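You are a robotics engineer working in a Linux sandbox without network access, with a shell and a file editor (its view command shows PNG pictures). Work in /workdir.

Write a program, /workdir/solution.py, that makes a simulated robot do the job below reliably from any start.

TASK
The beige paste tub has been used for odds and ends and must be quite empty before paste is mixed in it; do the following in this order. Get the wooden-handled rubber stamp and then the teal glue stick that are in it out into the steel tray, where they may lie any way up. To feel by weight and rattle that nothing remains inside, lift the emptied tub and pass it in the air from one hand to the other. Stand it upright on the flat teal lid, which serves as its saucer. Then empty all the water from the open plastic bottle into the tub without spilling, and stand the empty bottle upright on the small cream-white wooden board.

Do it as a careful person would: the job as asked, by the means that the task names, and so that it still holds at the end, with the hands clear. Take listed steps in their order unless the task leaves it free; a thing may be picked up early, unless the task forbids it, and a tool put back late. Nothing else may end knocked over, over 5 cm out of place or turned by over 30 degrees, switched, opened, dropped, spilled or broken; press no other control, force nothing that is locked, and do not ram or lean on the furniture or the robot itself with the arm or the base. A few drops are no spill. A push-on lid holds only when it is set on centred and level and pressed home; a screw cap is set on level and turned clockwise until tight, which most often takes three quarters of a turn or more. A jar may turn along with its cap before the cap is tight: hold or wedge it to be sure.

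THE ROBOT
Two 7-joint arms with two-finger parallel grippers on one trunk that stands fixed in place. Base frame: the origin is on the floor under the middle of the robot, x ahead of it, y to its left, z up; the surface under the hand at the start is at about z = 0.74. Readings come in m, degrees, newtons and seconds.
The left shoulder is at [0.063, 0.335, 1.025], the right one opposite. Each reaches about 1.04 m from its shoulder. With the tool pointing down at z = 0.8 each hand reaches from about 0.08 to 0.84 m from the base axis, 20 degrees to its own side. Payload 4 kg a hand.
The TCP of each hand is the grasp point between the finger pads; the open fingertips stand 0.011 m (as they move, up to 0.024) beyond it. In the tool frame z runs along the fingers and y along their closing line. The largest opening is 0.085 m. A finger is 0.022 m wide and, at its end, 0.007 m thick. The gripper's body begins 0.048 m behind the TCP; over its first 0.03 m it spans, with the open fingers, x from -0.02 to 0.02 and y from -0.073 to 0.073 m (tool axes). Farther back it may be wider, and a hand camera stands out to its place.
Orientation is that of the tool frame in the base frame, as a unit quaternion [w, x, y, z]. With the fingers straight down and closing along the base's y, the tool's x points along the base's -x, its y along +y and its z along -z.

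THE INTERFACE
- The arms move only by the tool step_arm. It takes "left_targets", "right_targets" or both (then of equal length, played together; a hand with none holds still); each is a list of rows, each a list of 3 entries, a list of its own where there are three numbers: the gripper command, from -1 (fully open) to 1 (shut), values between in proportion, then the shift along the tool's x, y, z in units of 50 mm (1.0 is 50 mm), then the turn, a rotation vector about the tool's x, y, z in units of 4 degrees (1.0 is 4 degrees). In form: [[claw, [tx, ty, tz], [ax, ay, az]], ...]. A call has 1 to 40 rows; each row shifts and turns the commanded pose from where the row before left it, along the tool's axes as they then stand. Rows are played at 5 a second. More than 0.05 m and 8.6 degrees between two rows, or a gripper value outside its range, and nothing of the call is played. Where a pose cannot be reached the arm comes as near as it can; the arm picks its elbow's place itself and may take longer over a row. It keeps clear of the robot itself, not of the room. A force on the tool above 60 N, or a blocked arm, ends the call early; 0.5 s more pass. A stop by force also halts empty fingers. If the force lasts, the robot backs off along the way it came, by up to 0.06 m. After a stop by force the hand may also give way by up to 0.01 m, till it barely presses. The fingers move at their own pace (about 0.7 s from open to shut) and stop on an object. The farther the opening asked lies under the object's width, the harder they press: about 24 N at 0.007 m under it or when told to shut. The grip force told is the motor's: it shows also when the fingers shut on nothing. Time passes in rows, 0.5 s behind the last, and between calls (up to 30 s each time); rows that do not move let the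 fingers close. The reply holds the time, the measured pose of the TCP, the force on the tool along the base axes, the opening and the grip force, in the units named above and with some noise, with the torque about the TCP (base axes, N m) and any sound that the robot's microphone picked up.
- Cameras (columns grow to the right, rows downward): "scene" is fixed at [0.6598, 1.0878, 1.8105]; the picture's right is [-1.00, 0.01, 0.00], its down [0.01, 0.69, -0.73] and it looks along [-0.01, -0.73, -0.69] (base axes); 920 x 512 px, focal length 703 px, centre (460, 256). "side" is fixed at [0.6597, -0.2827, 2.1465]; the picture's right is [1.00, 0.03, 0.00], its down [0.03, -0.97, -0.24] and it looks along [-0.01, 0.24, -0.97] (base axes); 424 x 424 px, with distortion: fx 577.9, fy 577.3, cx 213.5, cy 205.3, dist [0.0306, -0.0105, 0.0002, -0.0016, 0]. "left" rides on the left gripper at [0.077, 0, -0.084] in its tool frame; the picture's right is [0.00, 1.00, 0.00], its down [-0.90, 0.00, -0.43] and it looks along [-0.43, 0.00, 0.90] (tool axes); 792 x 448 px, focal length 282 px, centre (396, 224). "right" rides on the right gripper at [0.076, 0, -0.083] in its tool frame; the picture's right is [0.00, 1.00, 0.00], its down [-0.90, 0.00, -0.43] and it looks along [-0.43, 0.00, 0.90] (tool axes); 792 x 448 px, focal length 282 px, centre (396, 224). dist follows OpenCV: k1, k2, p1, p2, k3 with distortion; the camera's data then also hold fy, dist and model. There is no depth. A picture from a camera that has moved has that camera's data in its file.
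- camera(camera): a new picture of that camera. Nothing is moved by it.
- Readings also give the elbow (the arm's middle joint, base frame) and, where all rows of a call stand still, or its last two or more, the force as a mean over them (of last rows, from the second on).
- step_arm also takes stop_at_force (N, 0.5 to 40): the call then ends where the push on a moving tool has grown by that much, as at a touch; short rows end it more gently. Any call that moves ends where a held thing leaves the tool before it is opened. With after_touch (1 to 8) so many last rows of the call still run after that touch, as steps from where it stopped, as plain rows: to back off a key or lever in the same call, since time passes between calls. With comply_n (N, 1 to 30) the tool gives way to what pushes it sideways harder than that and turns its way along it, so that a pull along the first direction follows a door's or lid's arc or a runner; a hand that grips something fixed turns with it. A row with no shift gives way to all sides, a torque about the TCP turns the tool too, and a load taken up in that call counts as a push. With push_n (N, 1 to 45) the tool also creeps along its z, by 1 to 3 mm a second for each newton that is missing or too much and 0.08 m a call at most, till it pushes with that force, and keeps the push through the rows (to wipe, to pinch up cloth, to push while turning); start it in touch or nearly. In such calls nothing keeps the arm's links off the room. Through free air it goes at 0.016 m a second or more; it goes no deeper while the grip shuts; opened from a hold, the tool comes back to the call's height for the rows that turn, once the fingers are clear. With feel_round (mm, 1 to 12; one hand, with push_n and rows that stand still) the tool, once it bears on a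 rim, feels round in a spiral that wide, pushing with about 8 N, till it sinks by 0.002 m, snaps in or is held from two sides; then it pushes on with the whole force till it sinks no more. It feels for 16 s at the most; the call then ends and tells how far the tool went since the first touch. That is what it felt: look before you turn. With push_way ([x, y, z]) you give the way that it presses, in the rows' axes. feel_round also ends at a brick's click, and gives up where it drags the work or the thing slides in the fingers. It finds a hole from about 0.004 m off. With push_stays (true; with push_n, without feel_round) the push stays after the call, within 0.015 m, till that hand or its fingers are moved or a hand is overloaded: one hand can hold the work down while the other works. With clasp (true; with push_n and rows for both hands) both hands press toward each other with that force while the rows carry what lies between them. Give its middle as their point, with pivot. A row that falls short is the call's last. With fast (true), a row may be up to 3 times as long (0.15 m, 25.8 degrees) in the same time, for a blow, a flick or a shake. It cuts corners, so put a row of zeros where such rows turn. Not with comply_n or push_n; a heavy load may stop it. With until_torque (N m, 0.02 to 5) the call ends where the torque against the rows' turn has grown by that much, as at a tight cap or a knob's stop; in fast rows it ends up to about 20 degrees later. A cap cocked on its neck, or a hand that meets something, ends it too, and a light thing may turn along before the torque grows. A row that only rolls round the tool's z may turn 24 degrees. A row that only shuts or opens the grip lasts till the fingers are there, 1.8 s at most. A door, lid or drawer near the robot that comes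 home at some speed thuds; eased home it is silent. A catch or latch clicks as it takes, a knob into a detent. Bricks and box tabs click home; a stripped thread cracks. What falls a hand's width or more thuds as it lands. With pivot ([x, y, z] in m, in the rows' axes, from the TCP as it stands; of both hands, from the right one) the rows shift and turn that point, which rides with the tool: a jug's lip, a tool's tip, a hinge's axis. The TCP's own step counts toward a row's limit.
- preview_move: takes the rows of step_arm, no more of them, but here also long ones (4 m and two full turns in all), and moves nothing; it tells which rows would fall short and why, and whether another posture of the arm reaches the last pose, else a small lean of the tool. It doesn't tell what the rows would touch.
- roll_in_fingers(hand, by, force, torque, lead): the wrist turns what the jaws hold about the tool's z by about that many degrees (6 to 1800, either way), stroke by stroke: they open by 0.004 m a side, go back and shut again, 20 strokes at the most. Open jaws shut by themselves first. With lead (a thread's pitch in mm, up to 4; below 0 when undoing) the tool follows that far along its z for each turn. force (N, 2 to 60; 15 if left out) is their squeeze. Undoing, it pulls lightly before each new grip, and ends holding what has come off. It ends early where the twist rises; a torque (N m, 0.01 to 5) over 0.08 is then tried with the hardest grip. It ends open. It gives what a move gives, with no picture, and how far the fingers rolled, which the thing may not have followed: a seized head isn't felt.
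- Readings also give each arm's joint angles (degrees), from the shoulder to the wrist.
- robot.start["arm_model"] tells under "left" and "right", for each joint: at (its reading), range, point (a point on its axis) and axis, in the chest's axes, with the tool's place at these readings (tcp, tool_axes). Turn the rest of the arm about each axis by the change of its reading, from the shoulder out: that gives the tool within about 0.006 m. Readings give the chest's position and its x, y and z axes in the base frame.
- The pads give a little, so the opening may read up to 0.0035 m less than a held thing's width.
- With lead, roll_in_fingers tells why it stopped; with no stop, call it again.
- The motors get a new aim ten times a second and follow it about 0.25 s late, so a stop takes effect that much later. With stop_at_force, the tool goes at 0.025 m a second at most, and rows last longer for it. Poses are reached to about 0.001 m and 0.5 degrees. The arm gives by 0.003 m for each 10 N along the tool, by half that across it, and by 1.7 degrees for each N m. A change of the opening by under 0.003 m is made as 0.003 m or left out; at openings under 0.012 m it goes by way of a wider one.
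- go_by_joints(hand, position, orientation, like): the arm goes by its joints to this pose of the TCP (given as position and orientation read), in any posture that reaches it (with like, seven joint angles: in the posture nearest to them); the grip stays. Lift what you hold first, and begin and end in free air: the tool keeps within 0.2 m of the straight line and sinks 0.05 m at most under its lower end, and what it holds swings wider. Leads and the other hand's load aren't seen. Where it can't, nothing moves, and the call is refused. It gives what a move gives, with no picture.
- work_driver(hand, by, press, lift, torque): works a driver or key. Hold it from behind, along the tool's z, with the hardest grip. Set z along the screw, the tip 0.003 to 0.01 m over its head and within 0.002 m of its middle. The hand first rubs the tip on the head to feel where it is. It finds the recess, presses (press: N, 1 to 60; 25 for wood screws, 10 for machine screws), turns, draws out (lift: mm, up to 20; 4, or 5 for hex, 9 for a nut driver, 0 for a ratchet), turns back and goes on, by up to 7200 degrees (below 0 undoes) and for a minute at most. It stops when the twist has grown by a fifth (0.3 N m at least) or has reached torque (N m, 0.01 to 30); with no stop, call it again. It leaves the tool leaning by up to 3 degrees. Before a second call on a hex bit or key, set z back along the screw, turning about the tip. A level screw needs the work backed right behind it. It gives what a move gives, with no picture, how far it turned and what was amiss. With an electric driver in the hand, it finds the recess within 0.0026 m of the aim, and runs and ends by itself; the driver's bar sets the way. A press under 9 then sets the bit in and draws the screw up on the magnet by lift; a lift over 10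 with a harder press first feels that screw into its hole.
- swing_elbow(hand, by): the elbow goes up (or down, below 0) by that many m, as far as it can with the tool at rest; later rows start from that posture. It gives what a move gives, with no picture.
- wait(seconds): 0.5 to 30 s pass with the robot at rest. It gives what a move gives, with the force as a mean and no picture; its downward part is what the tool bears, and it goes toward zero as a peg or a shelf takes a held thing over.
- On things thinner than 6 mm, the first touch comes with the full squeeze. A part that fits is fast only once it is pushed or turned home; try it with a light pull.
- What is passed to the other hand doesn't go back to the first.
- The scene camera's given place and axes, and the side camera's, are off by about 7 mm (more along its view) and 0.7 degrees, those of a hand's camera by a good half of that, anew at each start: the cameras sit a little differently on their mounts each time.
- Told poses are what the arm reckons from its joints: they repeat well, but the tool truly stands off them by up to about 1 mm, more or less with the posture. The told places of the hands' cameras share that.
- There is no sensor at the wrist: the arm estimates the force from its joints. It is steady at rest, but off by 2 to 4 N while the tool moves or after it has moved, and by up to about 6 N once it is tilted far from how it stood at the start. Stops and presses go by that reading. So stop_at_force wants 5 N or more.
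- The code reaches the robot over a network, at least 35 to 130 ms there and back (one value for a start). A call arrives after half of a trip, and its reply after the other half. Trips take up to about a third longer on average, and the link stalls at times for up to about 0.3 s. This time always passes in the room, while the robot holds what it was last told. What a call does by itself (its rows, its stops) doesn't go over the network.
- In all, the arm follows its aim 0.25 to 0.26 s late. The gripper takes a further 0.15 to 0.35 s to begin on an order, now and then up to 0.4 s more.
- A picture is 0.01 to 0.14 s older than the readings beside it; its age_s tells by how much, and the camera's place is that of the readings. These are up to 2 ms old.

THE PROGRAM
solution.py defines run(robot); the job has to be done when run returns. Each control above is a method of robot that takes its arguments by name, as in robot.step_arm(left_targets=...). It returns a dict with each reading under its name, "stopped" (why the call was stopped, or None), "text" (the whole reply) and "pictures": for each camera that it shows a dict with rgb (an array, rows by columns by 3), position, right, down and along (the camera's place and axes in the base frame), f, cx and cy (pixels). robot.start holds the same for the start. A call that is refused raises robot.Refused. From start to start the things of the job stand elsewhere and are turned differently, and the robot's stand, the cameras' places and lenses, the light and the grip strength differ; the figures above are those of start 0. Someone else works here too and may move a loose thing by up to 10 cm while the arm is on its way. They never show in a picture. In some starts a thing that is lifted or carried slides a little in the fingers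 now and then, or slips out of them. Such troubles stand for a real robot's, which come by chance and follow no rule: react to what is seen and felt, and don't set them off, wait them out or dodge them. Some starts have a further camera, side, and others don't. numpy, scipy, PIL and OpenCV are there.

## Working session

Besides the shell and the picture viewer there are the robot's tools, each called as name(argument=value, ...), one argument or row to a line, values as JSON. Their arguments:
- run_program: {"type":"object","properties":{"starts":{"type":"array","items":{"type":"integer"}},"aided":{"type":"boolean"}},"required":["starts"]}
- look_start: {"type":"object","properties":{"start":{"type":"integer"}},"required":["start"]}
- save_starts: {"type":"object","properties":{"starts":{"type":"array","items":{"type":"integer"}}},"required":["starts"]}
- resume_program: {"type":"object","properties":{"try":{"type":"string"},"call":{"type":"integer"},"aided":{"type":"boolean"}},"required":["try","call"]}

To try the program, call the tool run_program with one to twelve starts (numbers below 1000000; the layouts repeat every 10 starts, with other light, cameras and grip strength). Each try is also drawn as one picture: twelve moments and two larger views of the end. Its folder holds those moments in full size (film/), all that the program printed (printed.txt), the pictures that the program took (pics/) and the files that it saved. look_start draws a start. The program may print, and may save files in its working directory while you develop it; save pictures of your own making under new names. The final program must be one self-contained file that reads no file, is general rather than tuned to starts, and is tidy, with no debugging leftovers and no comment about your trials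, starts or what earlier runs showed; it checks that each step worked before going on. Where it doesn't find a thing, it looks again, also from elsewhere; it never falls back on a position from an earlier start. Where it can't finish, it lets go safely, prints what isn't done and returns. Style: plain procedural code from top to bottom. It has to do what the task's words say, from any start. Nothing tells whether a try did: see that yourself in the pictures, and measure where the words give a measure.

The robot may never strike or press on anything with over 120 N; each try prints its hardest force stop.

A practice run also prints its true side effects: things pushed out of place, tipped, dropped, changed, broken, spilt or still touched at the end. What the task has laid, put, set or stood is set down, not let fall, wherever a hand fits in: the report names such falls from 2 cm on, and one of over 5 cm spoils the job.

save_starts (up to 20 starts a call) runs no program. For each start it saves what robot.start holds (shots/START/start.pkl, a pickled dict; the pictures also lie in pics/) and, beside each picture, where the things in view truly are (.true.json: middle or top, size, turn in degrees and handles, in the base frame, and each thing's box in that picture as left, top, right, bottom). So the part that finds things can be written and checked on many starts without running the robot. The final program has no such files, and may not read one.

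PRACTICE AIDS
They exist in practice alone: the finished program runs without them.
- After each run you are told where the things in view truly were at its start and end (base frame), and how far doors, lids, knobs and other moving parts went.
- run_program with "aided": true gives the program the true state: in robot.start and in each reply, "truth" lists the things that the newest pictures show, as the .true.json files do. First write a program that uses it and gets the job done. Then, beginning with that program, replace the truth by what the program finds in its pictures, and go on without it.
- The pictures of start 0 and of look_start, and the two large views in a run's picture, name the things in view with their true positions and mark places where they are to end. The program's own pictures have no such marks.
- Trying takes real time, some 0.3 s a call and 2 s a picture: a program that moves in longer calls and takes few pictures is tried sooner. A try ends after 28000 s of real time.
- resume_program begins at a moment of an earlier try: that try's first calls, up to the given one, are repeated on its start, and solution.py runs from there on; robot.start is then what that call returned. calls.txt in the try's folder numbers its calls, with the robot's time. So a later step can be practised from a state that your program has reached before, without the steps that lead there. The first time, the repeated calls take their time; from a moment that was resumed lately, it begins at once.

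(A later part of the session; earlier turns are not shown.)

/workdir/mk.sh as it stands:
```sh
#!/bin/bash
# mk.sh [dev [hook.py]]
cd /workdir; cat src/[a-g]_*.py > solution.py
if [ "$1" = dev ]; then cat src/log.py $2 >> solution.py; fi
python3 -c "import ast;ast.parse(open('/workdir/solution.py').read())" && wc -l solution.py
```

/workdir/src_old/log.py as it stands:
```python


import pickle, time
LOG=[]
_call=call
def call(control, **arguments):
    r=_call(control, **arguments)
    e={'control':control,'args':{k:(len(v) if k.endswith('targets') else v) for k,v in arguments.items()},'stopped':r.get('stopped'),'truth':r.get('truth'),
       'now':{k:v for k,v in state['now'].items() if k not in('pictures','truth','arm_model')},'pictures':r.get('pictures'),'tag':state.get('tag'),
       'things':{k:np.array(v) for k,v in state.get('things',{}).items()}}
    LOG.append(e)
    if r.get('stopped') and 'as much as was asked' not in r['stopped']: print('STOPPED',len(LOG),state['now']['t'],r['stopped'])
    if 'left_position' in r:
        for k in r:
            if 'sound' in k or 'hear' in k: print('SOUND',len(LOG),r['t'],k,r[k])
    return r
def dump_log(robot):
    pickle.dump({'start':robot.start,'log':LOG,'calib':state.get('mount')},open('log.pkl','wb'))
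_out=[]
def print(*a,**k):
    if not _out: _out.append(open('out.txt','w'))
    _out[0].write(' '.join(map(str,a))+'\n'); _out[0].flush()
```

```bash
cd /workdir && cat src/g_job.py
```

```text
# ---------------------------------------------------------------- taking and setting down

def close_in(names, routes_to, arrive):
    """Arrive near the last of these things and look again, anew if it has been moved. Returns the route's index."""
    for _ in range(4):
        before = middle_of(names[-1], where(names[-1]))
        index = arrive(routes_to())
        spot(*names)
        if np.linalg.norm(middle_of(names[-1], where(names[-1])) - before) < 0.015:
            return index
    raise Trouble(f"the {names[-1]} does not stay where it is seen")


def take(hand, name, route):
    """Follow a route to a thing, shut the fingers on it and check what they feel."""
    opening = state["asked"][hand]
    go(hand, route, 0.012, stop_at_force=15)
    set_opening(hand, 0)
    if not WIDTHS[name][0] < opening_of(hand) < WIDTHS[name][1]:
        set_opening(hand, opening)
        raise Trouble(f"the {hand} hand has missed the {name}")
    if not holder_of(name):
        state["came from"][name] = where(name)[:3, 3]
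    state["held"][hand] = name, np.linalg.inv(route[-1]) @ where(name)


def lift(hand, height):
    """Lift a load, gently at first; from far out, also toward the shoulder, which can then bear more."""
    start = pose_of(hand)
    inward = (state["arm"][hand]["points"][1] - start[:3, 3]) * [1, 1, 0]
    way = height * UP + unit(inward) * np.clip(np.linalg.norm(inward) - 0.87, 0, 0.6 * height)
    go(hand, shifted(start, way * 0.01 / height), 0.003)
    go(hand, shifted(start, way), 0.012)


def release(hand):
    del state["held"][hand]
    set_opening(hand, min(FULL_OPENING, opening_of(hand) + 0.025))


def resting(hand, foot, spin=0):
    """The tool pose at which a hand's load rests on this spot: upright, unless it is small and lies.

    The bottle rights itself from a slight lean, so it is given one where the hand would else come too low."""
    name, grip = state["held"][hand]
    thing = state["things"][name]
    lying = name in HEADS and tilt_of(thing) > 45
    rotation = turn(UP, spin) @ swing(thing[:3, 2], thing[:3, 2] * [1, 1, 0] if lying else UP) @ thing[:3, :3]
    if name == "bottle":
        lean = np.clip(95 - tilt_of(grip), 0, 7)
        rotation = turn(np.cross(UP, rotation @ grip[2, :3]), lean) @ rotation
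        foot = foot + BOTTLE_RADIUS * np.radians(lean) * UP
    return frame(rotation, foot + lying * (0.015 * UP - 0.04 * rotation[:, 2])) @ np.linalg.inv(grip)


def routes_down(hand, feet):
    """Routes that end with the load just over one of these spots, turned this way and that."""
    goals = np.array([resting(hand, foot, spin) for foot in feet for spin in SPINS])
    return np.stack([shifted(goals, 0.08 * UP), shifted(goals, 0.015 * UP)], 1)


def hover(hand, foot, height):
    """Hold a load ready at some height over a spot, if that takes no great turn of the hand."""
    goal = shifted(resting(hand, foot), height * UP)
    if angle_between(goal[:3, :3].T, pose_of(hand)[:3, :3].T).max() > 20:
        raise Trouble(f"the {load_of(hand)} hangs askew in the {hand} hand")
    go(hand, goal, 0.012, 3)


def set_down(hand, base, spots, liking):
    """Set a hand's load on the best of some spots, given in the frame of the thing that is to bear it."""
    name, other = load_of(hand), OTHER[hand]
    for _ in range(4):
        park(other)
        feet = place(where(base), spots)
        routes = routes_down(hand, feet)
        lengthwise = np.abs((routes[:, -1] @ state["held"][hand][1])[:, :3, 2] @ where(base)[:3, 0])
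        best = approach(hand, routes, np.repeat(liking, len(SPINS)) - 3 * lengthwise,
                        surroundings(hand), f"the {base}") // len(SPINS)
        if name in SLIDES:
            points = feet[best] + SHAPES[name][:, :3] + 0.015 * UP
            watch(other, points, pose_of(hand)[:3, 1], [name], resting(hand, feet[best]))
        views = spot(base)
        foot = place(where(base), spots[best])
        if np.linalg.norm(foot - feet[best]) < 0.02:
            break
    else:
        raise Trouble(f"the {base} does not stay where it is seen")
    if name in SLIDES:
        confirm_hold(hand, views)
        hover(hand, foot, 0.02)
        confirm_hold(hand, spot(base))
        foot = place(where(base), spots[best])
    hover(hand, foot, 0.014 if name in SLIDES else 0.025)
    touch_down(hand, resting(hand, foot))
    if name in SLIDES:
        confirm_hold(hand, look_all())
        if tilt_of(where(name)) > 10 or np.linalg.norm(where(name)[:3, 3] - foot) > 0.012:
            lift(hand, 0.03)
            raise Trouble(f"the {name} does not stand true on the {base}")
    release(hand)
    withdraw(hand)


def let_go(hand):
    """Set a load back where it came from, or where the tub first stood, or else straight down as it hangs.

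    Both hands reach the tub's first place, so that is the first choice for the emptied bottle."""
    name = load_of(hand)
    feet = np.array([state["came from"][name], state["first poses"]["tub"][:3, 3]])
    feet[:, 2] = level_at(feet)
    liking = np.repeat([0, 2 if state["poured"] else -2], len(SPINS))
    try:
        foot = feet[approach(hand, routes_down(hand, feet), liking, surroundings(hand), "a bare spot") // len(SPINS)]
        hover(hand, foot, 0.025)
        goal = resting(hand, foot)
    except NoWay:
        balls = placed_balls(state["things"][name], SHAPES[name])
        goal = shifted(pose_of(hand), (TABLE - 0.02 - (balls[:, 2] - balls[:, 3]).min()) * UP)
    touch_down(hand, goal)
    release(hand)
    withdraw(hand)


# ---------------------------------------------------------------- emptying the tub

SPINS = range(-180, 180, 15)
FAVOURED = ("right", "left")

# For the small things: how far behind the head the TCP stays, and the opening to come with.
GRIPS = {"stamp": (0.006, 0.046), "glue": (0.016, 0.04)}


def steady_tub(hand):
    """Rest a hand's open fingers on the rim, at both sides, so that the tub stays down."""
    def routes_to():
        rim = place(where("tub"), TUB_HEIGHT * UP)
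        forks = [shifted(backed(tool(rim, yaw, 20), 0.011), 0.0105 * UP - 0.018 * heading(yaw)) for yaw in yaws]
        return [[shifted(fork, 0.07 * UP), shifted(fork, 0.012 * UP)] for fork in forks]

    turns = np.array([0, -10, 10, -20, 20] * 2)
    line = middle_of("stamp", where("stamp")) - middle_of("glue", where("glue"))
    yaws = bearing(line) + turns + np.repeat([90, -90], 5)
    set_opening(hand, FULL_OPENING)
    best = close_in(["tub"], routes_to, lambda routes: approach(
        hand, routes, -0.02 * np.abs(turns), surroundings(hand), "the tub's rim"))
    route = routes_to()[best]
    go(hand, route, 0.015)
    expected = shifted(route[-1], -0.012 * UP)
    touch_down(hand, expected)
    if apart(pose_of(hand), expected) > 0.008:
        raise Trouble(f"the {hand} hand has missed the tub's rim")


def pick_small(hand, name):
    """Take the stamp or the glue stick by its head, however it lies, and lift it."""
    back, opening = GRIPS[name]
    x, y, z = local(where("tub"), middle_of(name, where(name)))
    offsets = [(0, 0, 0)]
    if lies_in(name, "tub") and np.hypot(x, y) > 0.025 and z < TUB_HEIGHT:
        offsets, opening = itertools.product((0, -0.006, 0.006), [0], (0, -0.005, -0.009)), opening - 0.006
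    turns = np.array([tool(0, yaw, pitch, roll) @ frame(np.eye(3), offset) for offset in offsets
                      for yaw in range(-180, 180, 10) for pitch in (90, 80, 70, 60) for roll in (0, 180)])
    span = rod([0, -opening / 2, 0.01], [0, opening / 2, 0.01], 0.003)

    def routes_to():
        head = middle_of(name, where(name))
        grips = raised(backed(shifted(turns, head), back if tilt_of(where(name)) < 45 else 0), level_at(head) + 0.028)
        return np.stack([shifted(grips, 0.12 * UP), grips], 1)

    def arrive(routes):
        askew = np.abs(turns[:, :3, 1] @ where(name)[:3, 2])
        on_wall = tub_gaps(placed_balls(routes[:, -1], span), where("tub")).min(1) < 0
        liking = -0.3 * turns[:, 2, 2] - 3 * askew - 30 * apart(turns, np.eye(4))
        liking -= 10 * strain(hand, turns, place(where("tray"), 0.18 * UP))
        usable = np.flatnonzero(~on_wall)
        return usable[approach(hand, routes[usable], liking[usable], surroundings(hand, skip=[name]), f"the {name}")]

    set_opening(hand, opening)
    best = close_in(["tub", name] if lies_in(name, "tub") else [name], routes_to, arrive)
    take(hand, name, routes_to()[best])
    lift(hand, 0.12)


def put_in_tray(name, choice):
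    """Get a small thing onto a bare spot of the tray. While both are in the tub, the other hand holds it down."""
    hand = holder_of(name) or FAVOURED[choice]
    if not load_of(hand):
        where(name)
        if lies_in(name, "tray"):
            return
        if all(lies_in(small, "tub") for small in HEADS):
            park(hand)
            steady_tub(OTHER[hand])
            pick_small(hand, name)
            withdraw(OTHER[hand])
        else:
            park(OTHER[hand])
            pick_small(hand, name)
    spots, liking = state["tray spots"]
    for small in HEADS:
        if lies_in(small, "tray"):
            gap = np.linalg.norm((place(where("tray"), spots) - middle_of(small, where(small)))[:, :2], axis=1)
            liking = liking - 40 * np.maximum(0.065 - gap, 0)
    best = np.argsort(-liking)[:8]
    set_down(hand, "tray", spots[best], liking[best])
    spot("tray", name)
    if not lies_in(name, "tray"):
        raise Trouble(f"the {name} has not stayed in the tray")


# ---------------------------------------------------------------- passing the tub

# Places midway between the shoulders, as x and z, at which the tub may be offered.
PASSING = ((0.55, 0.87), (0.45, 0.87), (0.52, 0.98))


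def pinches(leans):
    """Tool poses, in the tub's frame, that pinch its wall from above, leaning along the rim."""
    poses = []
    for angle, lean, side in itertools.product(SPINS, np.radians(leans), (1, -1)):
        out = heading(angle)
        wall, along = unit(out * (TUB_RIM - TUB_FOOT) + UP * TUB_HEIGHT), np.cross(UP, out)
        y, z = side * np.cross(along, wall), -wall * np.cos(lean) - along * np.sin(lean)
        poses.append(frame(np.column_stack([np.cross(y, z), y, z]), out * TUB_RIM + UP * TUB_HEIGHT))
    return backed(np.array(poses), fingertip(0) - 0.022)


def pick_tub(hand):
    """Pinch the tub's wall and lift it."""
    def routes_to():
        grips = where("tub") @ pinches([-30, 30])
        return np.stack([shifted(grips, 0.1 * UP), backed(grips, 0.04), grips], 1)

    park(OTHER[hand])
    set_opening(hand, 0.03)
    best = close_in(["tub"], routes_to, lambda routes: approach(
        hand, routes, np.zeros(len(routes)), surroundings(hand, pinch=True), "the tub"))
    take(hand, "tub", routes_to()[best])
    lift(hand, 0.06)


def pass_tub(choice):
    """Offer the tub in the air, and let it go once the other hand feels its wall."""
    if state["taker"]:
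        return
    giver = holder_of("tub") or FAVOURED[choice]
    taker = OTHER[giver]
    if not load_of(giver):
        pick_tub(giver)
    park(taker)
    offers = np.array([resting(giver, np.array([x, 0, z]), spin) for x, z in PASSING for spin in SPINS])
    liking = offers[:, 1, 2] * (1 if giver == "right" else -1) - 0.2 * np.repeat(range(len(PASSING)), len(SPINS))
    approach(giver, offers[:, None], liking, surroundings(giver), "the other hand")
    confirm_hold(giver, look_all())
    set_opening(taker, 0.03)
    grips = pinches([-40, -30, -20, 20, 30, 40])
    routes = np.stack([backed(where("tub") @ grips, 0.08), where("tub") @ grips], 1)
    best = approach(taker, routes, np.zeros(len(routes)), surroundings(taker, pinch=True), "the tub")
    confirm_hold(giver, look_all())
    grip = where("tub") @ grips[best]
    take(taker, "tub", [backed(grip, 0.05), grip])
    release(giver)
    state["taker"] = taker
    withdraw(giver)


def stand_tub():
    if not tub_on_lid():
        if not holder_of("tub"):
            pick_tub(state["taker"])
        set_down(state["taker"], "lid", np.array([[0, 0, LID_HEIGHT]]), [0])
        spot("lid", "tub")
    if not tub_on_lid():
        raise Trouble("the tub does not stand in the middle of the lid")


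def tub_on_lid():
    return stands("tub") and apart(where("tub"), shifted(where("lid"), LID_HEIGHT * UP)) < 0.011


# ---------------------------------------------------------------- pouring

BOTTLE_GRIP = 0.115
POURS = list(itertools.product(range(-180, 180, 15), (10, 20), (1, -1)))
BOARD_SPOTS = np.array([[x, 0, BOARD_HEIGHT] for x in (0, -0.03, 0.03, -0.055, 0.055, -0.08, 0.08)])
BOARD_LIKING = -400 * BOARD_SPOTS[:, 0] ** 2


def lip_height(tilt, lead):
    """How high over the rim the bottle's lip must be for its body to clear the tub and the table.

    While it is nearly upright, there is also room for it to slide down in the fingers."""
    sin, cos = np.sin(np.radians(tilt)), np.cos(np.radians(tilt))
    down = np.linspace(0, BOTTLE_HEIGHT, 72)
    out = np.interp(down, [0, 0.023, 0.073], [MOUTH_RADIUS, 0.017, BOTTLE_RADIUS]) - MOUTH_RADIUS
    back, drop = down * sin - out * cos + lead, down * cos + out * sin
    least = max(0.016, drop[back < TUB_RIM + 0.012].max() + 0.012, drop.max() - 0.05)
    return least + np.interp(tilt, [15, 50], [0.06, 0])


def pour_route(grip, pour, tilts):
    """Tool poses that hold the bottle at these tilts, its lip low over the middle of the tub.

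    A pour is the heading and the slope of the axis that the bottle rolls about, and the sense of the roll."""
    yaw, slope, sense = pour
    upright = swing(grip[:3, 2], UP)
    upright = turn(UP, yaw - bearing(upright[:, 2])) @ upright
    axis, steep = tool(0, yaw, slope)[:3, 2], np.sin(np.radians(slope)) ** 2
    poses = []
    for tilt in tilts:
        roll = np.degrees(np.arccos((np.cos(np.radians(tilt)) - steep) / (1 - steep)))
        rotation = turn(axis, sense * roll) @ upright
        along, lead = rotation @ grip[:3, 2], np.interp(tilt, [95, 125], [0.014, 0.004])
        lip = place(where("tub"), TUB_HEIGHT * UP) - lead * unit(along * [1, 1, 0]) + lip_height(tilt, lead) * UP
        mouth = lip - MOUTH_RADIUS * unit(along * along[2] - UP)
        poses.append(frame(rotation, mouth - rotation @ place(grip, BOTTLE_HEIGHT * UP)))
    return np.array(poses)


def pour_routes(grip):
    return np.array([pour_route(grip, pour, [15, 35, 55, 70, 85, 100, 115, 135]) for pour in POURS])


def bottle_routes():
    """Routes to the bottle's body, from over its top. If it lies, the tool may slope otherwise, or be turned over."""
    lying = tilt_of(where("bottle")) > 45
    styles = list(itertools.product((10, 20, 30), (0, 180))) if lying else [(20, 0)]
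    grips = np.array([tool(BOTTLE_GRIP * UP, yaw, pitch, roll) for pitch, roll in styles for yaw in SPINS])
    level = unit(grips[:, :3, 2] * [1, 1, 0])
    offsets = ((0.1, 0 if lying else 0.135), (0.09, 0 if lying else 0.03), (0.05, 0), (0, 0))
    return where("bottle") @ np.stack([shifted(grips, up * UP - back * level) for back, up in offsets], 1)


def bottle_ways(hand, routes):
    """Ways to the bottle, scored also by how well the hand can go on to pour and to the board."""
    over_board = np.array([[frame(turn(UP, yaw), foot + height * UP) for height in (0.08, 0.015)]
                           for foot in place(where("board"), BOARD_SPOTS) for yaw in SPINS])
    ways = []
    for score, index, lead, end in ways_to(hand, routes, surroundings(hand, FULL_OPENING, ["bottle"]))[:12]:
        grip = np.linalg.inv(routes[index, -1]) @ where("bottle")
        around = surroundings(hand, 2 * BOTTLE_RADIUS, load=("bottle", grip))
        onward = [(over_board @ np.linalg.inv(grip), np.repeat(BOARD_LIKING, len(SPINS)), -3)]
        if not state["poured"]:
            onward = [(*onward[0][:2], -0.3), (pour_routes(grip), 0, -3)]
            score -= 1500 * max(lever(hand, end) - 0.64, 0) ** 2
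        lifted = shifted(routes[index, -1], 0.1 * UP)
        for later, liking, worst in onward:
            whole = np.concatenate([np.tile(lifted, (len(later), 1, 1, 1)), later], 1)
            margin = follow(hand, np.tile(end, (len(whole), 1)), whole, around)[0]
            score += np.max(margin + liking, where=margin > 0, initial=worst)
        ways.append((score, index, lead, end))
    return sorted(ways, key=lambda way: -way[0])


def mind_slide(hand):
    """Look at the bottle in a hand: where it has slid or swung far, what was planned for it no longer holds."""
    before = where("bottle")
    confirm_hold(hand, look_all())
    if apart(where("bottle"), before) > 0.02:
        raise Trouble(f"the bottle has slid in the {hand} hand")


def held_too_high(hand):
    return by_the_neck(hand) or np.linalg.inv(state["held"][hand][1])[2, 3] > BOTTLE_GRIP + 0.02


def pick_bottle(choice):
    """Lift the bottle, by first choice with the hand that can best do the rest. Returns the hand."""
    def arrive(routes):
        best, before = enter(hand, bottle_ways(hand, routes), "the bottle"), where("bottle")
        spot("bottle")
        if apart(where("bottle"), before) < 0.015:
            go(hand, bottle_routes()[best, 1], 0.02)
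        return best

    park_empty_hands()
    promise = [max([-9] + [way[0] for way in bottle_ways(hand, bottle_routes())]) for hand in HANDS]
    hand = HANDS[np.argsort(promise)[1 - choice * (min(promise) > 0)]]
    set_opening(hand, FULL_OPENING)
    best = close_in(["bottle"], bottle_routes, arrive)
    take(hand, "bottle", bottle_routes()[best, 1:])
    lift(hand, 0.1 if tilt_of(where("bottle")) < 45 else 0.15)
    mind_slide(hand)
    return hand


def pour_out(choice):
    """Tip the bottle slowly about its lip over the tub, checking the hold on the way, and let it drain."""
    def arrive(routes):
        park(OTHER[hand])
        best = approach(hand, routes, np.zeros(len(routes)), surroundings(hand), "the tub")
        points = place(where("tub"), TUB_HEIGHT * UP + TUB_RIM * SPHERE)
        watch(OTHER[hand], points, pose_of(hand)[:3, 2], ["tub"], routes[best])
        mind_slide(hand)
        return best

    if state["poured"]:
        return
    hand = holder_of("bottle")
    if hand and (held_too_high(hand) or not tub_on_lid()):
        let_go(hand)
        park(hand)
        spot("bottle")
    if not state["wet"]:
        stand_tub()
    hand = holder_of("bottle") or pick_bottle(choice)
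    pour = POURS[close_in(["lid", "tub"], lambda: pour_routes(state["held"][hand][1]), arrive)]
    if not tub_on_lid():
        raise Trouble("the tub does not stand on the lid")
    state["wet"] = True
    try:
        for tilts in (range(15, 51, 5), range(50, 76), range(75, 101), range(100, 136, 2)):
            go(hand, pour_route(state["held"][hand][1], pour, tilts), 0.012, 5.5)
            check_hold(hand, look_all())
        go(hand, pour_route(state["held"][hand][1], pour, [135]), 0.012, 5.5)
        call("wait", seconds=5)
        state["poured"] = tilt_of(where("bottle")) > 125
    finally:
        if load_of(hand):
            tilts = np.linspace(min(tilt_of(where("bottle")), 130), 15, 24)
            go(hand, pour_route(state["held"][hand][1], pour, tilts), 0.03, 6)
    if not state["poured"]:
        raise Trouble("the bottle has not been tipped far enough")


def stand_bottle(choice):
    """Stand the bottle on the board. A hand that does not reach its middle sets the bottle down for the other."""
    hand = holder_of("bottle")
    if hand:
        park(OTHER[hand])
        if not ways_to(hand, routes_down(hand, place(where("board"), BOARD_SPOTS[:3])), surroundings(hand)):
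            let_go(hand)
            spot("bottle")
    if not bottle_on_board():
        set_down(holder_of("bottle") or pick_bottle(choice), "board", BOARD_SPOTS, BOARD_LIKING)
        spot("board", "bottle")
    if not bottle_on_board():
        raise Trouble("the bottle does not stand on the board")


def bottle_on_board():
    offset = np.abs(local(where("board"), where("bottle")[:3, 3]))
    return stands("bottle") and (offset[:2] < np.array(BOARD_SIZE) / 2 - BOTTLE_RADIUS).all()


# ---------------------------------------------------------------- the job

def regroup(afresh):
    """After a mishap: clear the empty hands, see how a load sits or put it down, and find the things again."""
    for hand in HANDS:
        if not load_of(hand) and pose_of(hand)[2, 3] < SAFE_HEIGHT:
            set_opening(hand, max(state["asked"][hand], 0.025))
            withdraw(hand)
    for hand in list(state["held"]):
        if load_of(hand) in SLIDES:
            go(hand, raised(pose_of(hand), TABLE + (0.25 if by_the_neck(hand) else 0.16)), 0.012)
            watch(OTHER[hand], pose_of(hand)[:3, 3] - 0.08 * UP + 0.04 * SPHERE, pose_of(hand)[:3, 1], [load_of(hand)])
            check_hold(hand, look_all())
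    park_empty_hands()
    for hand in list(state["held"]) if afresh else []:
        let_go(hand)
        park(hand)
    look_for([name for name in THINGS if not holder_of(name)], look_all())


def insist(step):
    """Try a step till it works, with the other choice of hand where one finds no way. Says whether it did."""
    choice, stuck = 0, False
    for attempt in range(8):
        try:
            if attempt:
                regroup(stuck)
            step(choice)
            return True
        except Trouble as trouble:
            print(f"Trying again, as {trouble}.")
            stuck = isinstance(trouble, NoWay)
            choice = 1 - choice if stuck else choice
    return False


def amiss():
    """Look the finished work over, and list what no longer holds."""
    look_for(THINGS, look_all())
    ends = {"keep the stamp in the tray": lies_in("stamp", "tray"),
            "keep the glue stick in the tray": lies_in("glue", "tray"),
            "keep the tub on its lid": tub_on_lid(),
            "keep the bottle on the board": bottle_on_board()}
    return [what for what, holds in ends.items() if not holds]


def run(robot):
    """Do the steps in their order, put down whatever is still held, clear the hands and tell what is not done."""
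    state.clear()
    state.update({"robot": robot, "now": robot.start, "things": {}, "held": {}, "lost": set(), "came from": {},
                  "taker": None, "wet": False, "poured": False,
                  "table colour": {}, "mount": {camera: np.eye(4) for camera in CAMERAS}})
    load_arm_models(robot.start)
    steps = [("find the things", lambda choice: survey()),
             ("get the stamp into the tray", lambda choice: put_in_tray("stamp", choice)),
             ("get the glue stick into the tray", lambda choice: put_in_tray("glue", choice)),
             ("pass the tub from hand to hand", pass_tub),
             ("stand the tub on its lid", lambda choice: stand_tub()),
             ("pour the water into the tub", pour_out),
             ("stand the bottle on the board", stand_bottle)]
    while steps and insist(steps[0][1]):
        print("Done:", steps.pop(0)[0])
    for hand in list(state["held"]):
        try:
            let_go(hand)
        except Trouble as trouble:
            print(f"In putting its load down, {trouble}.")
    undone = [what for what, _ in steps]
    try:
        park_empty_hands()
        undone = undone or amiss()
    except Trouble as trouble:
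        print(f"In clearing the hands and looking the work over, {trouble}.")
    if undone:
        print("Not done:", "; ".join(undone))
```

```bash
cd /workdir && ./mk.sh dev && cat src/log.py | head -70
```

```text
1833 solution.py


import copy, pickle, time, sys, traceback
np.set_printoptions(precision=4, suppress=True, linewidth=200)
LOG=[]; _out=[]; _print=print
def note(*a):
    if not _out: _out.append(open('out.txt','w'))
    _out[0].write(f"[{len(LOG)} t{state['now']['t']:.0f} c{time.process_time():.0f}] "+' '.join(map(str,a))+'\n'); _out[0].flush()
def print(*a,**k):
    note(*a)
    if not str(a[0]).startswith('Done'): _print(len(LOG),*[str(x)[:150] for x in a])
class Rec:
    def __init__(s,r): s.r=r; s.start=r.start; s.Refused=r.Refused
    def __getattr__(s,control):
        def f(**arguments):
            if 'HOOK' in globals(): HOOK(s.r,control,arguments)
            try: r=getattr(s.r,control)(**arguments)
            except s.r.Refused as e: print('REFUSED',control,e); raise
            now=r if 'left_position' in r else state['now']
            LOG.append({'control':control,'args':{k:(len(v) if k.endswith('targets') else v) for k,v in arguments.items()},'stopped':r.get('stopped'),'truth':r.get('truth'),
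               'now':{k:v for k,v in now.items() if k not in('pictures','truth','arm_model')},'pictures':r.get('pictures') if control=='camera' else None,
               'things':{k:np.array(v) for k,v in state['things'].items()},'held':dict(state['held']),'extra':{k:copy.deepcopy(state.get(k)) for k in ('asked','came from','taker','wet','poured','tray spots','lost')},'stack':[x.name for x in traceback.extract_stack()][-9:-2]})
            if r.get('stopped') and 'as much as was asked' not in r['stopped']: print('STOPPED',r['stopped'])
            for l in r.get('text','').split('\n'):
                if 'sound' in l.lower() or 'heard' in l.lower(): note('SOUND',l[:150])
            return r
        return f
NAMES={'tub':'paste tub','lid':'tub lid','bottle':'water bottle','board':'primed board','tray':'steel tray','glue':'glue stick','stamp':'rubber stamp'}
def _err(name):
    p=state['things'].get(name)
    if p is None: return ''
    s=f"{middle_of(name,p).round(3).tolist()} {tilt_of(p):.0f}d"
    for e in LOG[:-4:-1]:
        for t in e['truth'] or []:
            if t['name']==NAMES[name] and 'centre' in t and name!='tray':
                d=middle_of(name,p)-t['handles'][0] if name=='stamp' else place(p,UP*t['size'][2]/2)-t['centre']
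                return s+f" ERR {(d*1000).round().astype(int).tolist()} true tilt {t.get('tilt')}"
    return s
_find=find
def find(name,views,anywhere=False):
    ok=_find(name,views,anywhere); note('  find',name,ok,_err(name),f"q{match(views,name,state['things'][name]):.2f}" if name in state['things'] else ''); return ok
_hold=check_hold
def check_hold(hand,views):
    name=load_of(hand); a=state['things'][name]; qa=match(views,name,a)
    try: return _hold(hand,views)
    finally:
        b=state['things'][name]; c=UP*(0.1 if name=='bottle' else 0.04)
        note('  hold',name,_err(name),f"q{qa:.2f}->{match(views,name,b):.2f} by {np.linalg.norm(place(a,c)-place(b,c))*1000:.0f}mm {angle_between(a[:3,2],b[:3,2]):.0f}d")
_enter=enter
def enter(hand,ways,what):
    try: k=_enter(hand,ways,what)
    except Trouble: note('  enter FAILED',hand,what,len(ways)); raise
    w=[w for w in ways if w[1]==k][0]; p=pose_of(hand)
    note('  enter',hand,what,f"n{len(ways)} k{k} s{w[0]:.2f}",'J' if 'joints' in w[2] else len(w[2]['glide']),p[:3,3].round(2).tolist(),f"y{bearing(p[:3,2]):.0f} p{90-angle_between(p[:3,2],-UP):.0f} dq{np.abs(joints_of(hand)-w[3]).max():.0f}"); return k
_touch=touch_down
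def touch_down(hand,expected):
    n=len(LOG)
    try: _touch(hand,expected)
    finally: note('  touch',hand,f"{(pose_of(hand)[2,3]-expected[2,3])*1000:.1f}mm calls {len(LOG)-n}")
_take=take
def take(hand,name,route):
    try: _take(hand,name,route)
    finally: note('  take',hand,name,opening_of(hand),state['now'][hand+'_wrist_force'])
_run=run
def run(robot):
    try: _run(Rec(robot))
    except Exception: _print(traceback.format_exc()[-900:])
    finally: pickle.dump({'start':robot.start,'log':LOG,'calib':state.get('mount'),'colour':state.get('table colour')},open('log.pkl','wb'))
```

run_program(
  starts=[754,643,158,102,155,159],
  aided=true,
)

```text
start 754: the program ran to its end; ended at 389 s after 207 calls; force stops 0; side effects: none; picture: runs/042_start754/film.png
truly, at the start (base frame, m): rubber stamp middle [0.659, -0.098, 0.791], turned -142.0 degrees; steel tray top [0.501, 0.183, 0.744], turned -166.0 degrees; glue stick middle [0.619, -0.13, 0.808], turned -139.0 degrees; paste tub middle [0.647, -0.106, 0.778], turned -140.0 degrees; tub lid middle [0.523, -0.201, 0.746], turned 93.0 degrees; water bottle middle [0.874, -0.365, 0.846], turned 101.0 degrees; primed board middle [0.919, 0.12, 0.744], turned 92.0 degrees
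truly, at the end (base frame, m): rubber stamp middle [0.46, 0.169, 0.783], turned -100.0 degrees; steel tray top [0.501, 0.183, 0.744], turned -166.0 degrees; glue stick middle [0.515, 0.207, 0.792], turned -19.0 degrees; paste tub middle [0.524, -0.202, 0.791], turned -34.0 degrees; tub lid middle [0.523, -0.202, 0.746], turned 93.0 degrees; water bottle middle [0.916, 0.122, 0.855], turned 114.0 degrees; primed board middle [0.919, 0.12, 0.744], turned 92.0 degrees; sponge middle [0.446, -0.488, 0.756]; paper ball middle [0.544, -0.402, 0.757]; paper ball middle [0.418, -0.587, 0.755]; practice sheet middle [0.629, -0.53, 0.74], its own corners [[0.651, -0.403, 0.74], [0.502, -0.551, 0.74], [0.607, -0.656, 0.74], [0.755, -0.508, 0.74]], 100% lying open; ruler middle [0.646, 0.244, 0.764], turned -112.0 degrees; shavings drawer middle [0.521, -0.745, 0.763], slid to 0.0 (shut 0.0, open 0.046); pot sharpener middle [0.568, 0.196, 0.76], turned -135.0 degrees; lid middle [0.771, -0.389, 0.746], turned -135.0 degrees
truly, parts that move: shavings drawer slides from 0 (shut) to 46 (open) mm: 0 at the start, 0 to 0 on the way, 0 at the end

start 643: the program ran to its end; ended at 600 s after 285 calls; force stops 0; side effects: none; picture: runs/042_start643/film.png
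truly, at the start (base frame, m): rubber stamp middle [0.623, -0.063, 0.791], turned -142.0 degrees; steel tray top [0.466, 0.218, 0.744], turned -166.0 degrees; glue stick middle [0.583, -0.095, 0.808], turned -139.0 degrees; paste tub middle [0.611, -0.071, 0.778], turned -140.0 degrees; tub lid middle [0.475, -0.147, 0.746], turned 146.0 degrees; water bottle middle [0.619, -0.253, 0.846], turned -138.0 degrees; primed board middle [0.873, 0.148, 0.744], turned -50.0 degrees; paper ball middle [0.509, -0.367, 0.757]; sponge middle [0.41, -0.452, 0.756]
truly, at the end (base frame, m): rubber stamp middle [0.399, 0.198, 0.783], turned -86.0 degrees; steel tray top [0.466, 0.218, 0.744], turned -166.0 degrees; glue stick middle [0.465, 0.219, 0.792], turned -34.0 degrees; paste tub middle [0.477, -0.148, 0.791], turned -36.0 degrees; tub lid middle [0.475, -0.147, 0.746], turned 146.0 degrees; water bottle middle [0.876, 0.148, 0.855], turned -141.0 degrees; primed board middle [0.873, 0.148, 0.744], turned -50.0 degrees; sponge middle [0.41, -0.452, 0.756]; paper ball middle [0.509, -0.367, 0.757]; practice sheet middle [0.593, -0.494, 0.74], its own corners [[0.615, -0.368, 0.74], [0.467, -0.516, 0.74], [0.571, -0.621, 0.74], [0.72, -0.472, 0.74]], 100% lying open; paper ball middle [0.383, -0.551, 0.755]; ruler middle [0.611, 0.28, 0.764], turned -111.0 degrees; shavings drawer middle [0.485, -0.71, 0.763], slid to 0.0 (shut 0.0, open 0.046); pot sharpener middle [0.532, 0.232, 0.76], turned -135.0 degrees; sharpener crank middle [0.443, -0.759, 0.801], turned to 0.0 degrees (shut 0.0, open 360.0); 2B pencil middle [0.728, -0.544, 0.744], turned -131.0 degrees
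truly, parts that move: shavings drawer slides from 0 (shut) to 46 (open) mm: 0 at the start, 0 to 0 on the way, 0 at the end; sharpener crank turns from 0 (shut) to 360 (open) degrees: 0 at the start, 0 to 0 on the way, 0 at the end
153 STOPPED stopped in row 6 (right hand): the held thing left the tool; the commanded pose is now the measured one
153 Trying again, as the bottle has slipped in the right hand.
155 Trying again, as the bottle has slipped in the right hand.
192 STOPPED stopped in row 8 (right hand): the held thing left the tool; the commanded pose is now the measured one
192 Trying again, as the bottle has slipped in the right hand.
193 Trying again, as the bottle has slipped in the right hand.
195 STOPPED stopped in row 4 (right hand): the held thing left the tool; the commanded pose is now the measured one
195 Trying again, as the bottle has slipped out of the right hand.

start 158: the program ran to its end; ended at 508 s after 255 calls; force stops 0; side effects: none; picture: runs/042_start158/film.png
truly, at the start (base frame, m): rubber stamp middle [0.659, -0.098, 0.791], turned -142.0 degrees; steel tray top [0.501, 0.183, 0.744], turned -166.0 degrees; glue stick middle [0.619, -0.13, 0.808], turned -139.0 degrees; paste tub middle [0.647, -0.106, 0.778], turned -140.0 degrees; tub lid middle [0.491, -0.171, 0.746], turned 80.0 degrees; water bottle middle [0.722, -0.306, 0.846], turned -38.0 degrees; primed board middle [0.808, 0.098, 0.744], turned 54.0 degrees; steel tray middle [0.501, 0.183, 0.753], turned -166.0 degrees; pot sharpener middle [0.568, 0.196, 0.76], turned -135.0 degrees; ruler middle [0.646, 0.244, 0.764], turned -112.0 degrees
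truly, at the end (base frame, m): rubber stamp middle [0.45, 0.166, 0.783], turned -101.0 degrees; steel tray top [0.501, 0.183, 0.744], turned -166.0 degrees; glue stick middle [0.503, 0.207, 0.792], turned -35.0 degrees; paste tub middle [0.491, -0.171, 0.791], turned -25.0 degrees; tub lid middle [0.491, -0.171, 0.746], turned 80.0 degrees; water bottle middle [0.806, 0.101, 0.855], turned -35.0 degrees; primed board middle [0.808, 0.098, 0.744], turned 54.0 degrees; sponge middle [0.446, -0.488, 0.756]; paper ball middle [0.544, -0.402, 0.757]; paper ball middle [0.418, -0.587, 0.755]; practice sheet middle [0.629, -0.53, 0.74], its own corners [[0.651, -0.403, 0.74], [0.502, -0.551, 0.74], [0.607, -0.656, 0.74], [0.755, -0.508, 0.74]], 100% lying open; ruler middle [0.646, 0.244, 0.764], turned -111.0 degrees; shavings drawer middle [0.521, -0.745, 0.763], slid to 0.0 (shut 0.0, open 0.046); pot sharpener middle [0.568, 0.196, 0.76], turned -135.0 degrees
truly, parts that move: shavings drawer slides from 0 (shut) to 46 (open) mm: 0 at the start, 0 to 0 on the way, 0 at the end
152 Trying again, as the bottle has slid in the right hand.

start 102: the program ran to its end; ended at 407 s after 211 calls; force stops 0; side effects: none; picture: runs/042_start102/film.png
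truly, at the start (base frame, m): rubber stamp middle [0.694, -0.063, 0.791], turned -142.0 degrees; steel tray top [0.536, 0.218, 0.744], turned -166.0 degrees; glue stick middle [0.654, -0.095, 0.808], turned -139.0 degrees; paste tub middle [0.682, -0.071, 0.778], turned -140.0 degrees; tub lid middle [0.501, -0.102, 0.746], turned 33.0 degrees; water bottle middle [0.677, -0.263, 0.846], turned 96.0 degrees; primed board middle [0.952, 0.233, 0.744], turned -142.0 degrees; steel tray middle [0.536, 0.218, 0.753], turned -166.0 degrees; pot sharpener middle [0.603, 0.232, 0.76], turned -135.0 degrees; ruler middle [0.681, 0.28, 0.764], turned -112.0 degrees
truly, at the end (base frame, m): rubber stamp middle [0.476, 0.202, 0.783], turned -96.0 degrees; steel tray top [0.536, 0.218, 0.744], turned -166.0 degrees; glue stick middle [0.531, 0.237, 0.792], turned -110.0 degrees; paste tub middle [0.498, -0.102, 0.791], turned -71.0 degrees; tub lid middle [0.501, -0.102, 0.746], turned 33.0 degrees; water bottle middle [0.954, 0.234, 0.854], turned 151.0 degrees; primed board middle [0.952, 0.233, 0.744], turned -142.0 degrees; sponge middle [0.481, -0.452, 0.756]; paper ball middle [0.453, -0.551, 0.755]; paper ball middle [0.579, -0.367, 0.757]; practice sheet middle [0.664, -0.494, 0.74], its own corners [[0.686, -0.368, 0.74], [0.538, -0.516, 0.74], [0.642, -0.621, 0.74], [0.791, -0.472, 0.74]], 100% lying open; ruler middle [0.681, 0.28, 0.764], turned -111.0 degrees; pot sharpener middle [0.603, 0.232, 0.76], turned -135.0 degrees; steel tray middle [0.536, 0.218, 0.753], turned -166.0 degrees
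truly, parts that move: sharpener crank turns from 0 (shut) to 360 (open) degrees: 0 at the start, 0 to 0 on the way, 0 at the end; shavings drawer slides from 0 (shut) to 46 (open) mm: 0 at the start, 0 to 0 on the way, 0 at the end

start 155: the program ran to its end; ended at 414 s after 212 calls; force stops 0; side effects: none; picture: runs/042_start155/film.png
truly, at the start (base frame, m): rubber stamp middle [0.623, -0.063, 0.791], turned -142.0 degrees; steel tray top [0.466, 0.218, 0.744], turned -166.0 degrees; glue stick middle [0.583, -0.095, 0.808], turned -139.0 degrees; paste tub middle [0.611, -0.071, 0.778], turned -140.0 degrees; tub lid middle [0.325, -0.006, 0.746], turned 76.0 degrees; water bottle middle [0.585, -0.233, 0.846], turned -95.0 degrees; primed board middle [0.905, 0.136, 0.744], turned -33.0 degrees; steel tray middle [0.466, 0.218, 0.753], turned -166.0 degrees; pot sharpener middle [0.532, 0.231, 0.76], turned -135.0 degrees; paper ball middle [0.509, -0.367, 0.757]; sponge middle [0.41, -0.453, 0.756]; ruler middle [0.611, 0.28, 0.764], turned -112.0 degrees
truly, at the end (base frame, m): rubber stamp middle [0.406, 0.202, 0.783], turned -83.0 degrees; steel tray top [0.466, 0.218, 0.744], turned -166.0 degrees; glue stick middle [0.461, 0.236, 0.792], turned -93.0 degrees; paste tub middle [0.327, -0.007, 0.791], turned -129.0 degrees; tub lid middle [0.325, -0.006, 0.746], turned 76.0 degrees; water bottle middle [0.9, 0.135, 0.855], turned -64.0 degrees; primed board middle [0.905, 0.136, 0.744], turned -33.0 degrees; sponge middle [0.41, -0.453, 0.756]; paper ball middle [0.509, -0.367, 0.757]; practice sheet middle [0.593, -0.494, 0.74], its own corners [[0.615, -0.368, 0.74], [0.467, -0.516, 0.74], [0.571, -0.621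, 0.74], [0.72, -0.472, 0.74]], 100% lying open; paper ball middle [0.383, -0.551, 0.755]; ruler middle [0.611, 0.28, 0.764], turned -112.0 degrees; shavings drawer middle [0.485, -0.71, 0.763], slid to 0.0 (shut 0.0, open 0.046); pot sharpener middle [0.532, 0.231, 0.76], turned -135.0 degrees; sharpener crank middle [0.443, -0.759, 0.801], turned to 0.0 degrees (shut 0.0, open 360.0); 2B pencil middle [0.728, -0.545, 0.744], turned -131.0 degrees
truly, parts that move: shavings drawer slides from 0 (shut) to 46 (open) mm: 0 at the start, 0 to 0 on the way, 0 at the end; sharpener crank turns from 0 (shut) to 360 (open) degrees: 0 at the start, 0 to 0 on the way, 0 at the end

start 159: the program ran to its end; ended at 424 s after 207 calls; force stops 0; side effects: none; picture: runs/042_start159/film.png
truly, at the start (base frame, m): rubber stamp middle [0.694, -0.063, 0.791], turned -142.0 degrees; steel tray top [0.536, 0.218, 0.744], turned -166.0 degrees; glue stick middle [0.654, -0.095, 0.808], turned -139.0 degrees; paste tub middle [0.682, -0.071, 0.778], turned -140.0 degrees; tub lid middle [0.379, 0.007, 0.746], turned -20.0 degrees; water bottle middle [0.709, -0.26, 0.846], turned 22.0 degrees; primed board middle [0.989, 0.265, 0.744], turned -130.0 degrees; steel tray middle [0.536, 0.218, 0.753], turned -166.0 degrees; pot sharpener middle [0.603, 0.232, 0.76], turned -135.0 degrees
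truly, at the end (base frame, m): rubber stamp middle [0.468, 0.195, 0.783], turned -99.0 degrees; steel tray top [0.536, 0.218, 0.744], turned -166.0 degrees; glue stick middle [0.535, 0.215, 0.792], turned -110.0 degrees; paste tub middle [0.38, 0.004, 0.791], turned -105.0 degrees; tub lid middle [0.379, 0.007, 0.746], turned -20.0 degrees; water bottle middle [0.987, 0.266, 0.854], turned 31.0 degrees; primed board middle [0.989, 0.265, 0.744], turned -130.0 degrees; sponge middle [0.481, -0.452, 0.756]; paper ball middle [0.453, -0.551, 0.755]; paper ball middle [0.579, -0.367, 0.757]; practice sheet middle [0.664, -0.494, 0.74], its own corners [[0.686, -0.368, 0.74], [0.538, -0.516, 0.74], [0.642, -0.621, 0.74], [0.791, -0.472, 0.74]], 100% lying open; shavings drawer middle [0.556, -0.71, 0.763], slid to 0.0 (shut 0.0, open 0.046); ruler middle [0.681, 0.28, 0.764], turned -112.0 degrees; pot sharpener middle [0.603, 0.232, 0.76], turned -135.0 degrees; steel tray middle [0.536, 0.218, 0.753], turned -166.0 degrees
truly, parts that move: shavings drawer slides from 0 (shut) to 46 (open) mm: 0 at the start, 0 to 0 on the way, 0 at the end; sharpener crank turns from 0 (shut) to 360 (open) degrees: 0 at the start, 0 to 0 on the way, 0 at the end
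```

```bash
cd /workdir && sed -n '/pass the tub/,$p' runs/042_start643/out.txt | cut -c1-200 | tail -n 110
```

```text
[112 t216 c77] Done: pass the tub from hand to hand
[113 t221 c77]   enter right its place of rest n40 k2 s0.98 1 [0.5, -0.47, 1.1] y60 p60 dq1
[115 t225 c77]   enter left the lid n68 k11 s0.99 1 [0.53, -0.16, 0.91] y-109 p50 dq5
[116 t230 c79]   enter right a view n366 k77 s2.03 1 [0.53, -0.35, 0.89] y105 p25 dq0
[119 t230 c80]   find lid True [0.474, -0.147, 0.74] 0d ERR [-1, 0, 0] true tilt 0 q0.80
[119 t230 c81]   hold tub [0.472, -0.148, 0.833] 1d ERR [-2, 0, 0] true tilt 1 q0.40->0.62 by 3mm 1d
[124 t234 c81]   find lid True [0.474, -0.148, 0.74] 0d ERR [-1, -1, 0] true tilt 0 q0.68
[124 t234 c82]   hold tub [0.473, -0.148, 0.773] 0d ERR [-1, 0, 0] true tilt 1 q0.67->0.67 by 0mm 0d
[128 t241 c82]   touch left -0.2mm calls 2
[131 t241 c83]   hold tub [0.475, -0.149, 0.755] 1d ERR [-1, -1, 1] true tilt 1 q0.67->0.72 by 2mm 1d
[136 t245 c83]   find lid True [0.474, -0.147, 0.74] 0d ERR [-1, 0, 0] true tilt 0 q0.72
[136 t245 c83]   find tub True [0.476, -0.147, 0.753] 0d ERR [-1, 1, -1] true tilt 0 q0.74
[136 t245 c83] Done: stand the tub on its lid
[137 t251 c83]   enter left its place of rest n44 k2 s0.98 1 [0.5, 0.47, 1.1] y-60 p60 dq0
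[138 t253 c83]   enter right its place of rest n44 k3 s0.99 1 [0.5, -0.47, 1.1] y60 p40 dq0
[140 t285 c112]   enter right the bottle n12 k16 s2.92 1 [0.57, -0.34, 0.99] y60 p20 dq21
[143 t285 c112]   find bottle True [0.618, -0.254, 0.74] 0d ERR [-1, -1, 1] true tilt 0 q0.63
[147 t287 c112]   find bottle True [0.619, -0.253, 0.74] 0d ERR [0, 0, 1] true tilt 0 q0.65
[149 t294 c112]   take right bottle 0.0591 [0.9, 0.2, -2.8]
[153 t299 c112] STOPPED stopped in row 6 (right hand): the held thing left the tool; the commanded pose is now the measured one
[153 t300 c112] Trying again, as the bottle has slipped in the right hand.
[155 t303 c112] Trying again, as the bottle has slipped in the right hand.
[158 t312 c115]   enter left a view n264 k33 s2.24 1 [0.51, -0.07, 1.0] y-60 p25 dq0
[161 t312 c118]   hold bottle [0.621, -0.246, 0.791] 1d ERR [-1, 0, 1] true tilt 1 q0.07->0.51 by 84mm 2d
[162 t319 c118]   enter left its place of rest n44 k0 s0.97 1 [0.5, 0.47, 1.1] y-30 p60 dq0
[165 t319 c118]   find lid True [0.474, -0.148, 0.74] 0d ERR [-1, -1, 0] true tilt 0 q0.72
[165 t319 c120]   find tray True [0.462, 0.219, 0.74] 0d q0.58
[165 t319 c120]   find board True [0.873, 0.149, 0.74] 0d ERR [0, 1, 0] true tilt 0 q0.87
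[165 t319 c120]   find tub True [0.476, -0.149, 0.753] 0d ERR [-1, -1, -1] true tilt 0 q0.84
[165 t319 c121]   find glue True [0.463, 0.217, 0.823] 0d ERR [-2, -2, 0] true tilt 0 q0.73
[165 t319 c126]   find stamp True [0.398, 0.199, 0.806] 0d ERR [-1, 1, 1] true tilt 0 q0.58
[167 t330 c127]   enter right a bare spot n17 k12 s1.00 1 [0.62, -0.26, 1.02] y60 p22 dq9
[171 t338 c127]   touch right 1.1mm calls 2
[174 t344 c127]   enter right its place of rest n44 k3 s0.99 1 [0.5, -0.47, 1.1] y60 p40 dq0
[177 t344 c128]   find bottle True [0.619, -0.252, 0.74] 0d ERR [-1, 0, 1] true tilt 0 q0.58
[179 t382 c161]   enter right the bottle n12 k16 s2.91 1 [0.57, -0.34, 0.99] y60 p20 dq21
[182 t382 c162]   find bottle True [0.618, -0.253, 0.74] 0d ERR [-2, -1, 1] true tilt 0 q0.64
[186 t384 c162]   find bottle True [0.619, -0.252, 0.74] 0d ERR [-1, 0, 1] true tilt 0 q0.66
[188 t391 c162]   take right bottle 0.0588 [-1.0, 1.1, -3.5]
[192 t394 c162] STOPPED stopped in row 8 (right hand): the held thing left the tool; the commanded pose is now the measured one
[192 t397 c162] Trying again, as the bottle has slipped in the right hand.
[193 t398 c162] Trying again, as the bottle has slipped in the right hand.
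[195 t399 c162] STOPPED stopped in row 4 (right hand): the held thing left the tool; the commanded pose is now the measured one
[195 t400 c162] Trying again, as the bottle has slipped out of the right hand.
[198 t405 c162]   enter right its place of rest n44 k3 s0.99 1 [0.5, -0.47, 1.1] y60 p40 dq0
[201 t405 c162]   find lid True [0.474, -0.148, 0.74] 0d ERR [-1, -1, 0] true tilt 0 q0.76
[201 t405 c163]   find tray True [0.461, 0.219, 0.74] 0d q0.59
[201 t405 c163]   find board True [0.872, 0.149, 0.74] 0d ERR [-1, 1, 0] true tilt 0 q0.84
[201 t405 c164]   find tub True [0.475, -0.147, 0.753] 0d ERR [-2, 1, -1] true tilt 0 q0.83
[201 t405 c164]   find bottle True [0.623, -0.241, 0.74] 0d ERR [0, 0, 1] true tilt 0 q0.55
[201 t405 c164]   find glue True [0.463, 0.217, 0.823] 0d ERR [-2, -2, 0] true tilt 0 q0.71
[201 t405 c168]   find stamp True [0.399, 0.199, 0.806] 0d ERR [0, 1, 1] true tilt 0 q0.57
[203 t440 c194]   enter right the bottle n12 k16 s2.91 1 [0.57, -0.33, 0.99] y60 p20 dq22
[206 t440 c194]   find bottle True [0.622, -0.242, 0.74] 0d ERR [-1, -1, 1] true tilt 0 q0.62
[210 t442 c194]   find bottle True [0.622, -0.241, 0.74] 0d ERR [-1, 0, 1] true tilt 0 q0.65
[212 t450 c194]   take right bottle 0.0588 [1.4, 1.9, -5.4]
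[219 t455 c196]   hold bottle [0.621, -0.243, 0.84] 1d ERR [-2, 0, 0] true tilt 0 q0.53->0.62 by 1mm 1d
[221 t462 c196]   enter right the tub n18 k78 s0.96 1 [0.42, -0.16, 1.02] y105 p19 dq117
[222 t471 c202]   enter left a view n280 k25 s2.15 1 [0.47, 0.06, 0.92] y-90 p25 dq0
[225 t471 c203]   hold bottle [0.396, -0.165, 0.908] 15d ERR [0, -2, 0] true tilt 15 q0.59->0.66 by 1mm 0d
[228 t471 c204]   find lid True [0.474, -0.146, 0.74] 0d ERR [-1, 1, 0] true tilt 0 q0.69
[228 t471 c204]   find tub True [0.476, -0.148, 0.753] 0d ERR [-1, 0, -1] true tilt 0 q0.73
[233 t479 c206]   hold bottle [0.291, -0.164, 0.803] 50d ERR [-1, -1, 1] true tilt 50 q0.44->0.46 by 0mm 0d
[238 t488 c207]   hold bottle [0.252, -0.143, 0.827] 75d ERR [0, -2, 1] true tilt 75 q0.57->0.57 by 0mm 0d
[243 t496 c208]   hold bottle [0.26, -0.107, 0.894] 100d ERR [0, -1, 0] true tilt 99 q0.52->0.52 by 0mm 0d
[248 t503 c209]   hold bottle [0.368, -0.044, 0.998] 133d ERR [1, -2, -1] true tilt 133 q0.35->0.37 by 1mm 1d
[253 t519 c209] Done: pour the water into the tub
[254 t522 c209]   enter left its place of rest n44 k3 s0.99 1 [0.5, 0.47, 1.1] y-60 p40 dq1
[256 t533 c212]   enter right the board n225 k9 s0.95 1 [0.87, 0.15, 0.94] y54 p20 dq11
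[257 t540 c216]   enter left a view n298 k33 s2.15 1 [0.77, 0.33, 0.98] y-60 p25 dq1
[260 t540 c216]   find board True [0.872, 0.149, 0.74] 0d ERR [-1, 1, 0] true tilt 0 q0.75
[260 t540 c217]   hold bottle [0.868, 0.149, 0.831] 1d ERR [-2, 1, 1] true tilt 1 q0.28->0.61 by 5mm 1d
[265 t545 c218]   find board True [0.872, 0.149, 0.74] 0d ERR [-1, 1, 0] true tilt 0 q0.84
[265 t545 c219]   hold bottle [0.871, 0.148, 0.768] 0d ERR [-1, 1, 0] true tilt 0 q0.53->0.53 by 0mm 0d
[269 t552 c219]   touch right 0.7mm calls 2
[272 t552 c221]   hold bottle [0.873, 0.149, 0.749] 0d ERR [-2, 1, 0] true tilt 1 q0.51->0.51 by 0mm 0d
[277 t558 c221]   find board True [0.872, 0.148, 0.74] 0d ERR [-1, 0, 0] true tilt 0 q0.84
[277 t558 c222]   find bottle True [0.875, 0.148, 0.748] 0d ERR [-1, 0, 0] true tilt 0 q0.51
[277 t558 c222] Done: stand the bottle on the board
[278 t562 c222]   enter left its place of rest n44 k2 s0.99 1 [0.5, 0.47, 1.1] y-60 p60 dq1
[279 t568 c222]   enter right its place of rest n44 k0 s0.98 1 [0.5, -0.47, 1.1] y30 p60 dq1
[282 t568 c223]   find lid True [0.474, -0.147, 0.74] 0d ERR [-1, 0, 0] true tilt 0 q0.75
[282 t568 c223]   find tray True [0.462, 0.219, 0.74] 0d q0.63
[282 t568 c223]   find board True [0.873, 0.149, 0.74] 0d ERR [0, 1, 0] true tilt 0 q0.89
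[282 t568 c223]   find tub True [0.476, -0.147, 0.753] 0d ERR [-1, 1, -1] true tilt 0 q0.84
[282 t568 c234]   find bottle False [0.875, 0.148, 0.748] 0d ERR [-1, 0, 0] true tilt 0 q0.18
[282 t568 c235]   find glue True [0.463, 0.217, 0.823] 0d ERR [-2, -2, 0] true tilt 0 q0.70
[282 t568 c240]   find stamp True [0.398, 0.198, 0.806] 0d ERR [-1, 0, 1] true tilt 0 q0.57
[283 t594 c243]   enter left a view n333 k52 s2.30 4 [0.66, 0.09, 0.89] y15 p10 dq9
[285 t600 c243]   enter left its place of rest n43 k2 s0.89 4 [0.5, 0.47, 1.1] y-59 p60 dq24
[285 t600 c245]   find bottle True [0.876, 0.148, 0.748] 0d ERR [0, 0, 0] true tilt 0 q0.49
```

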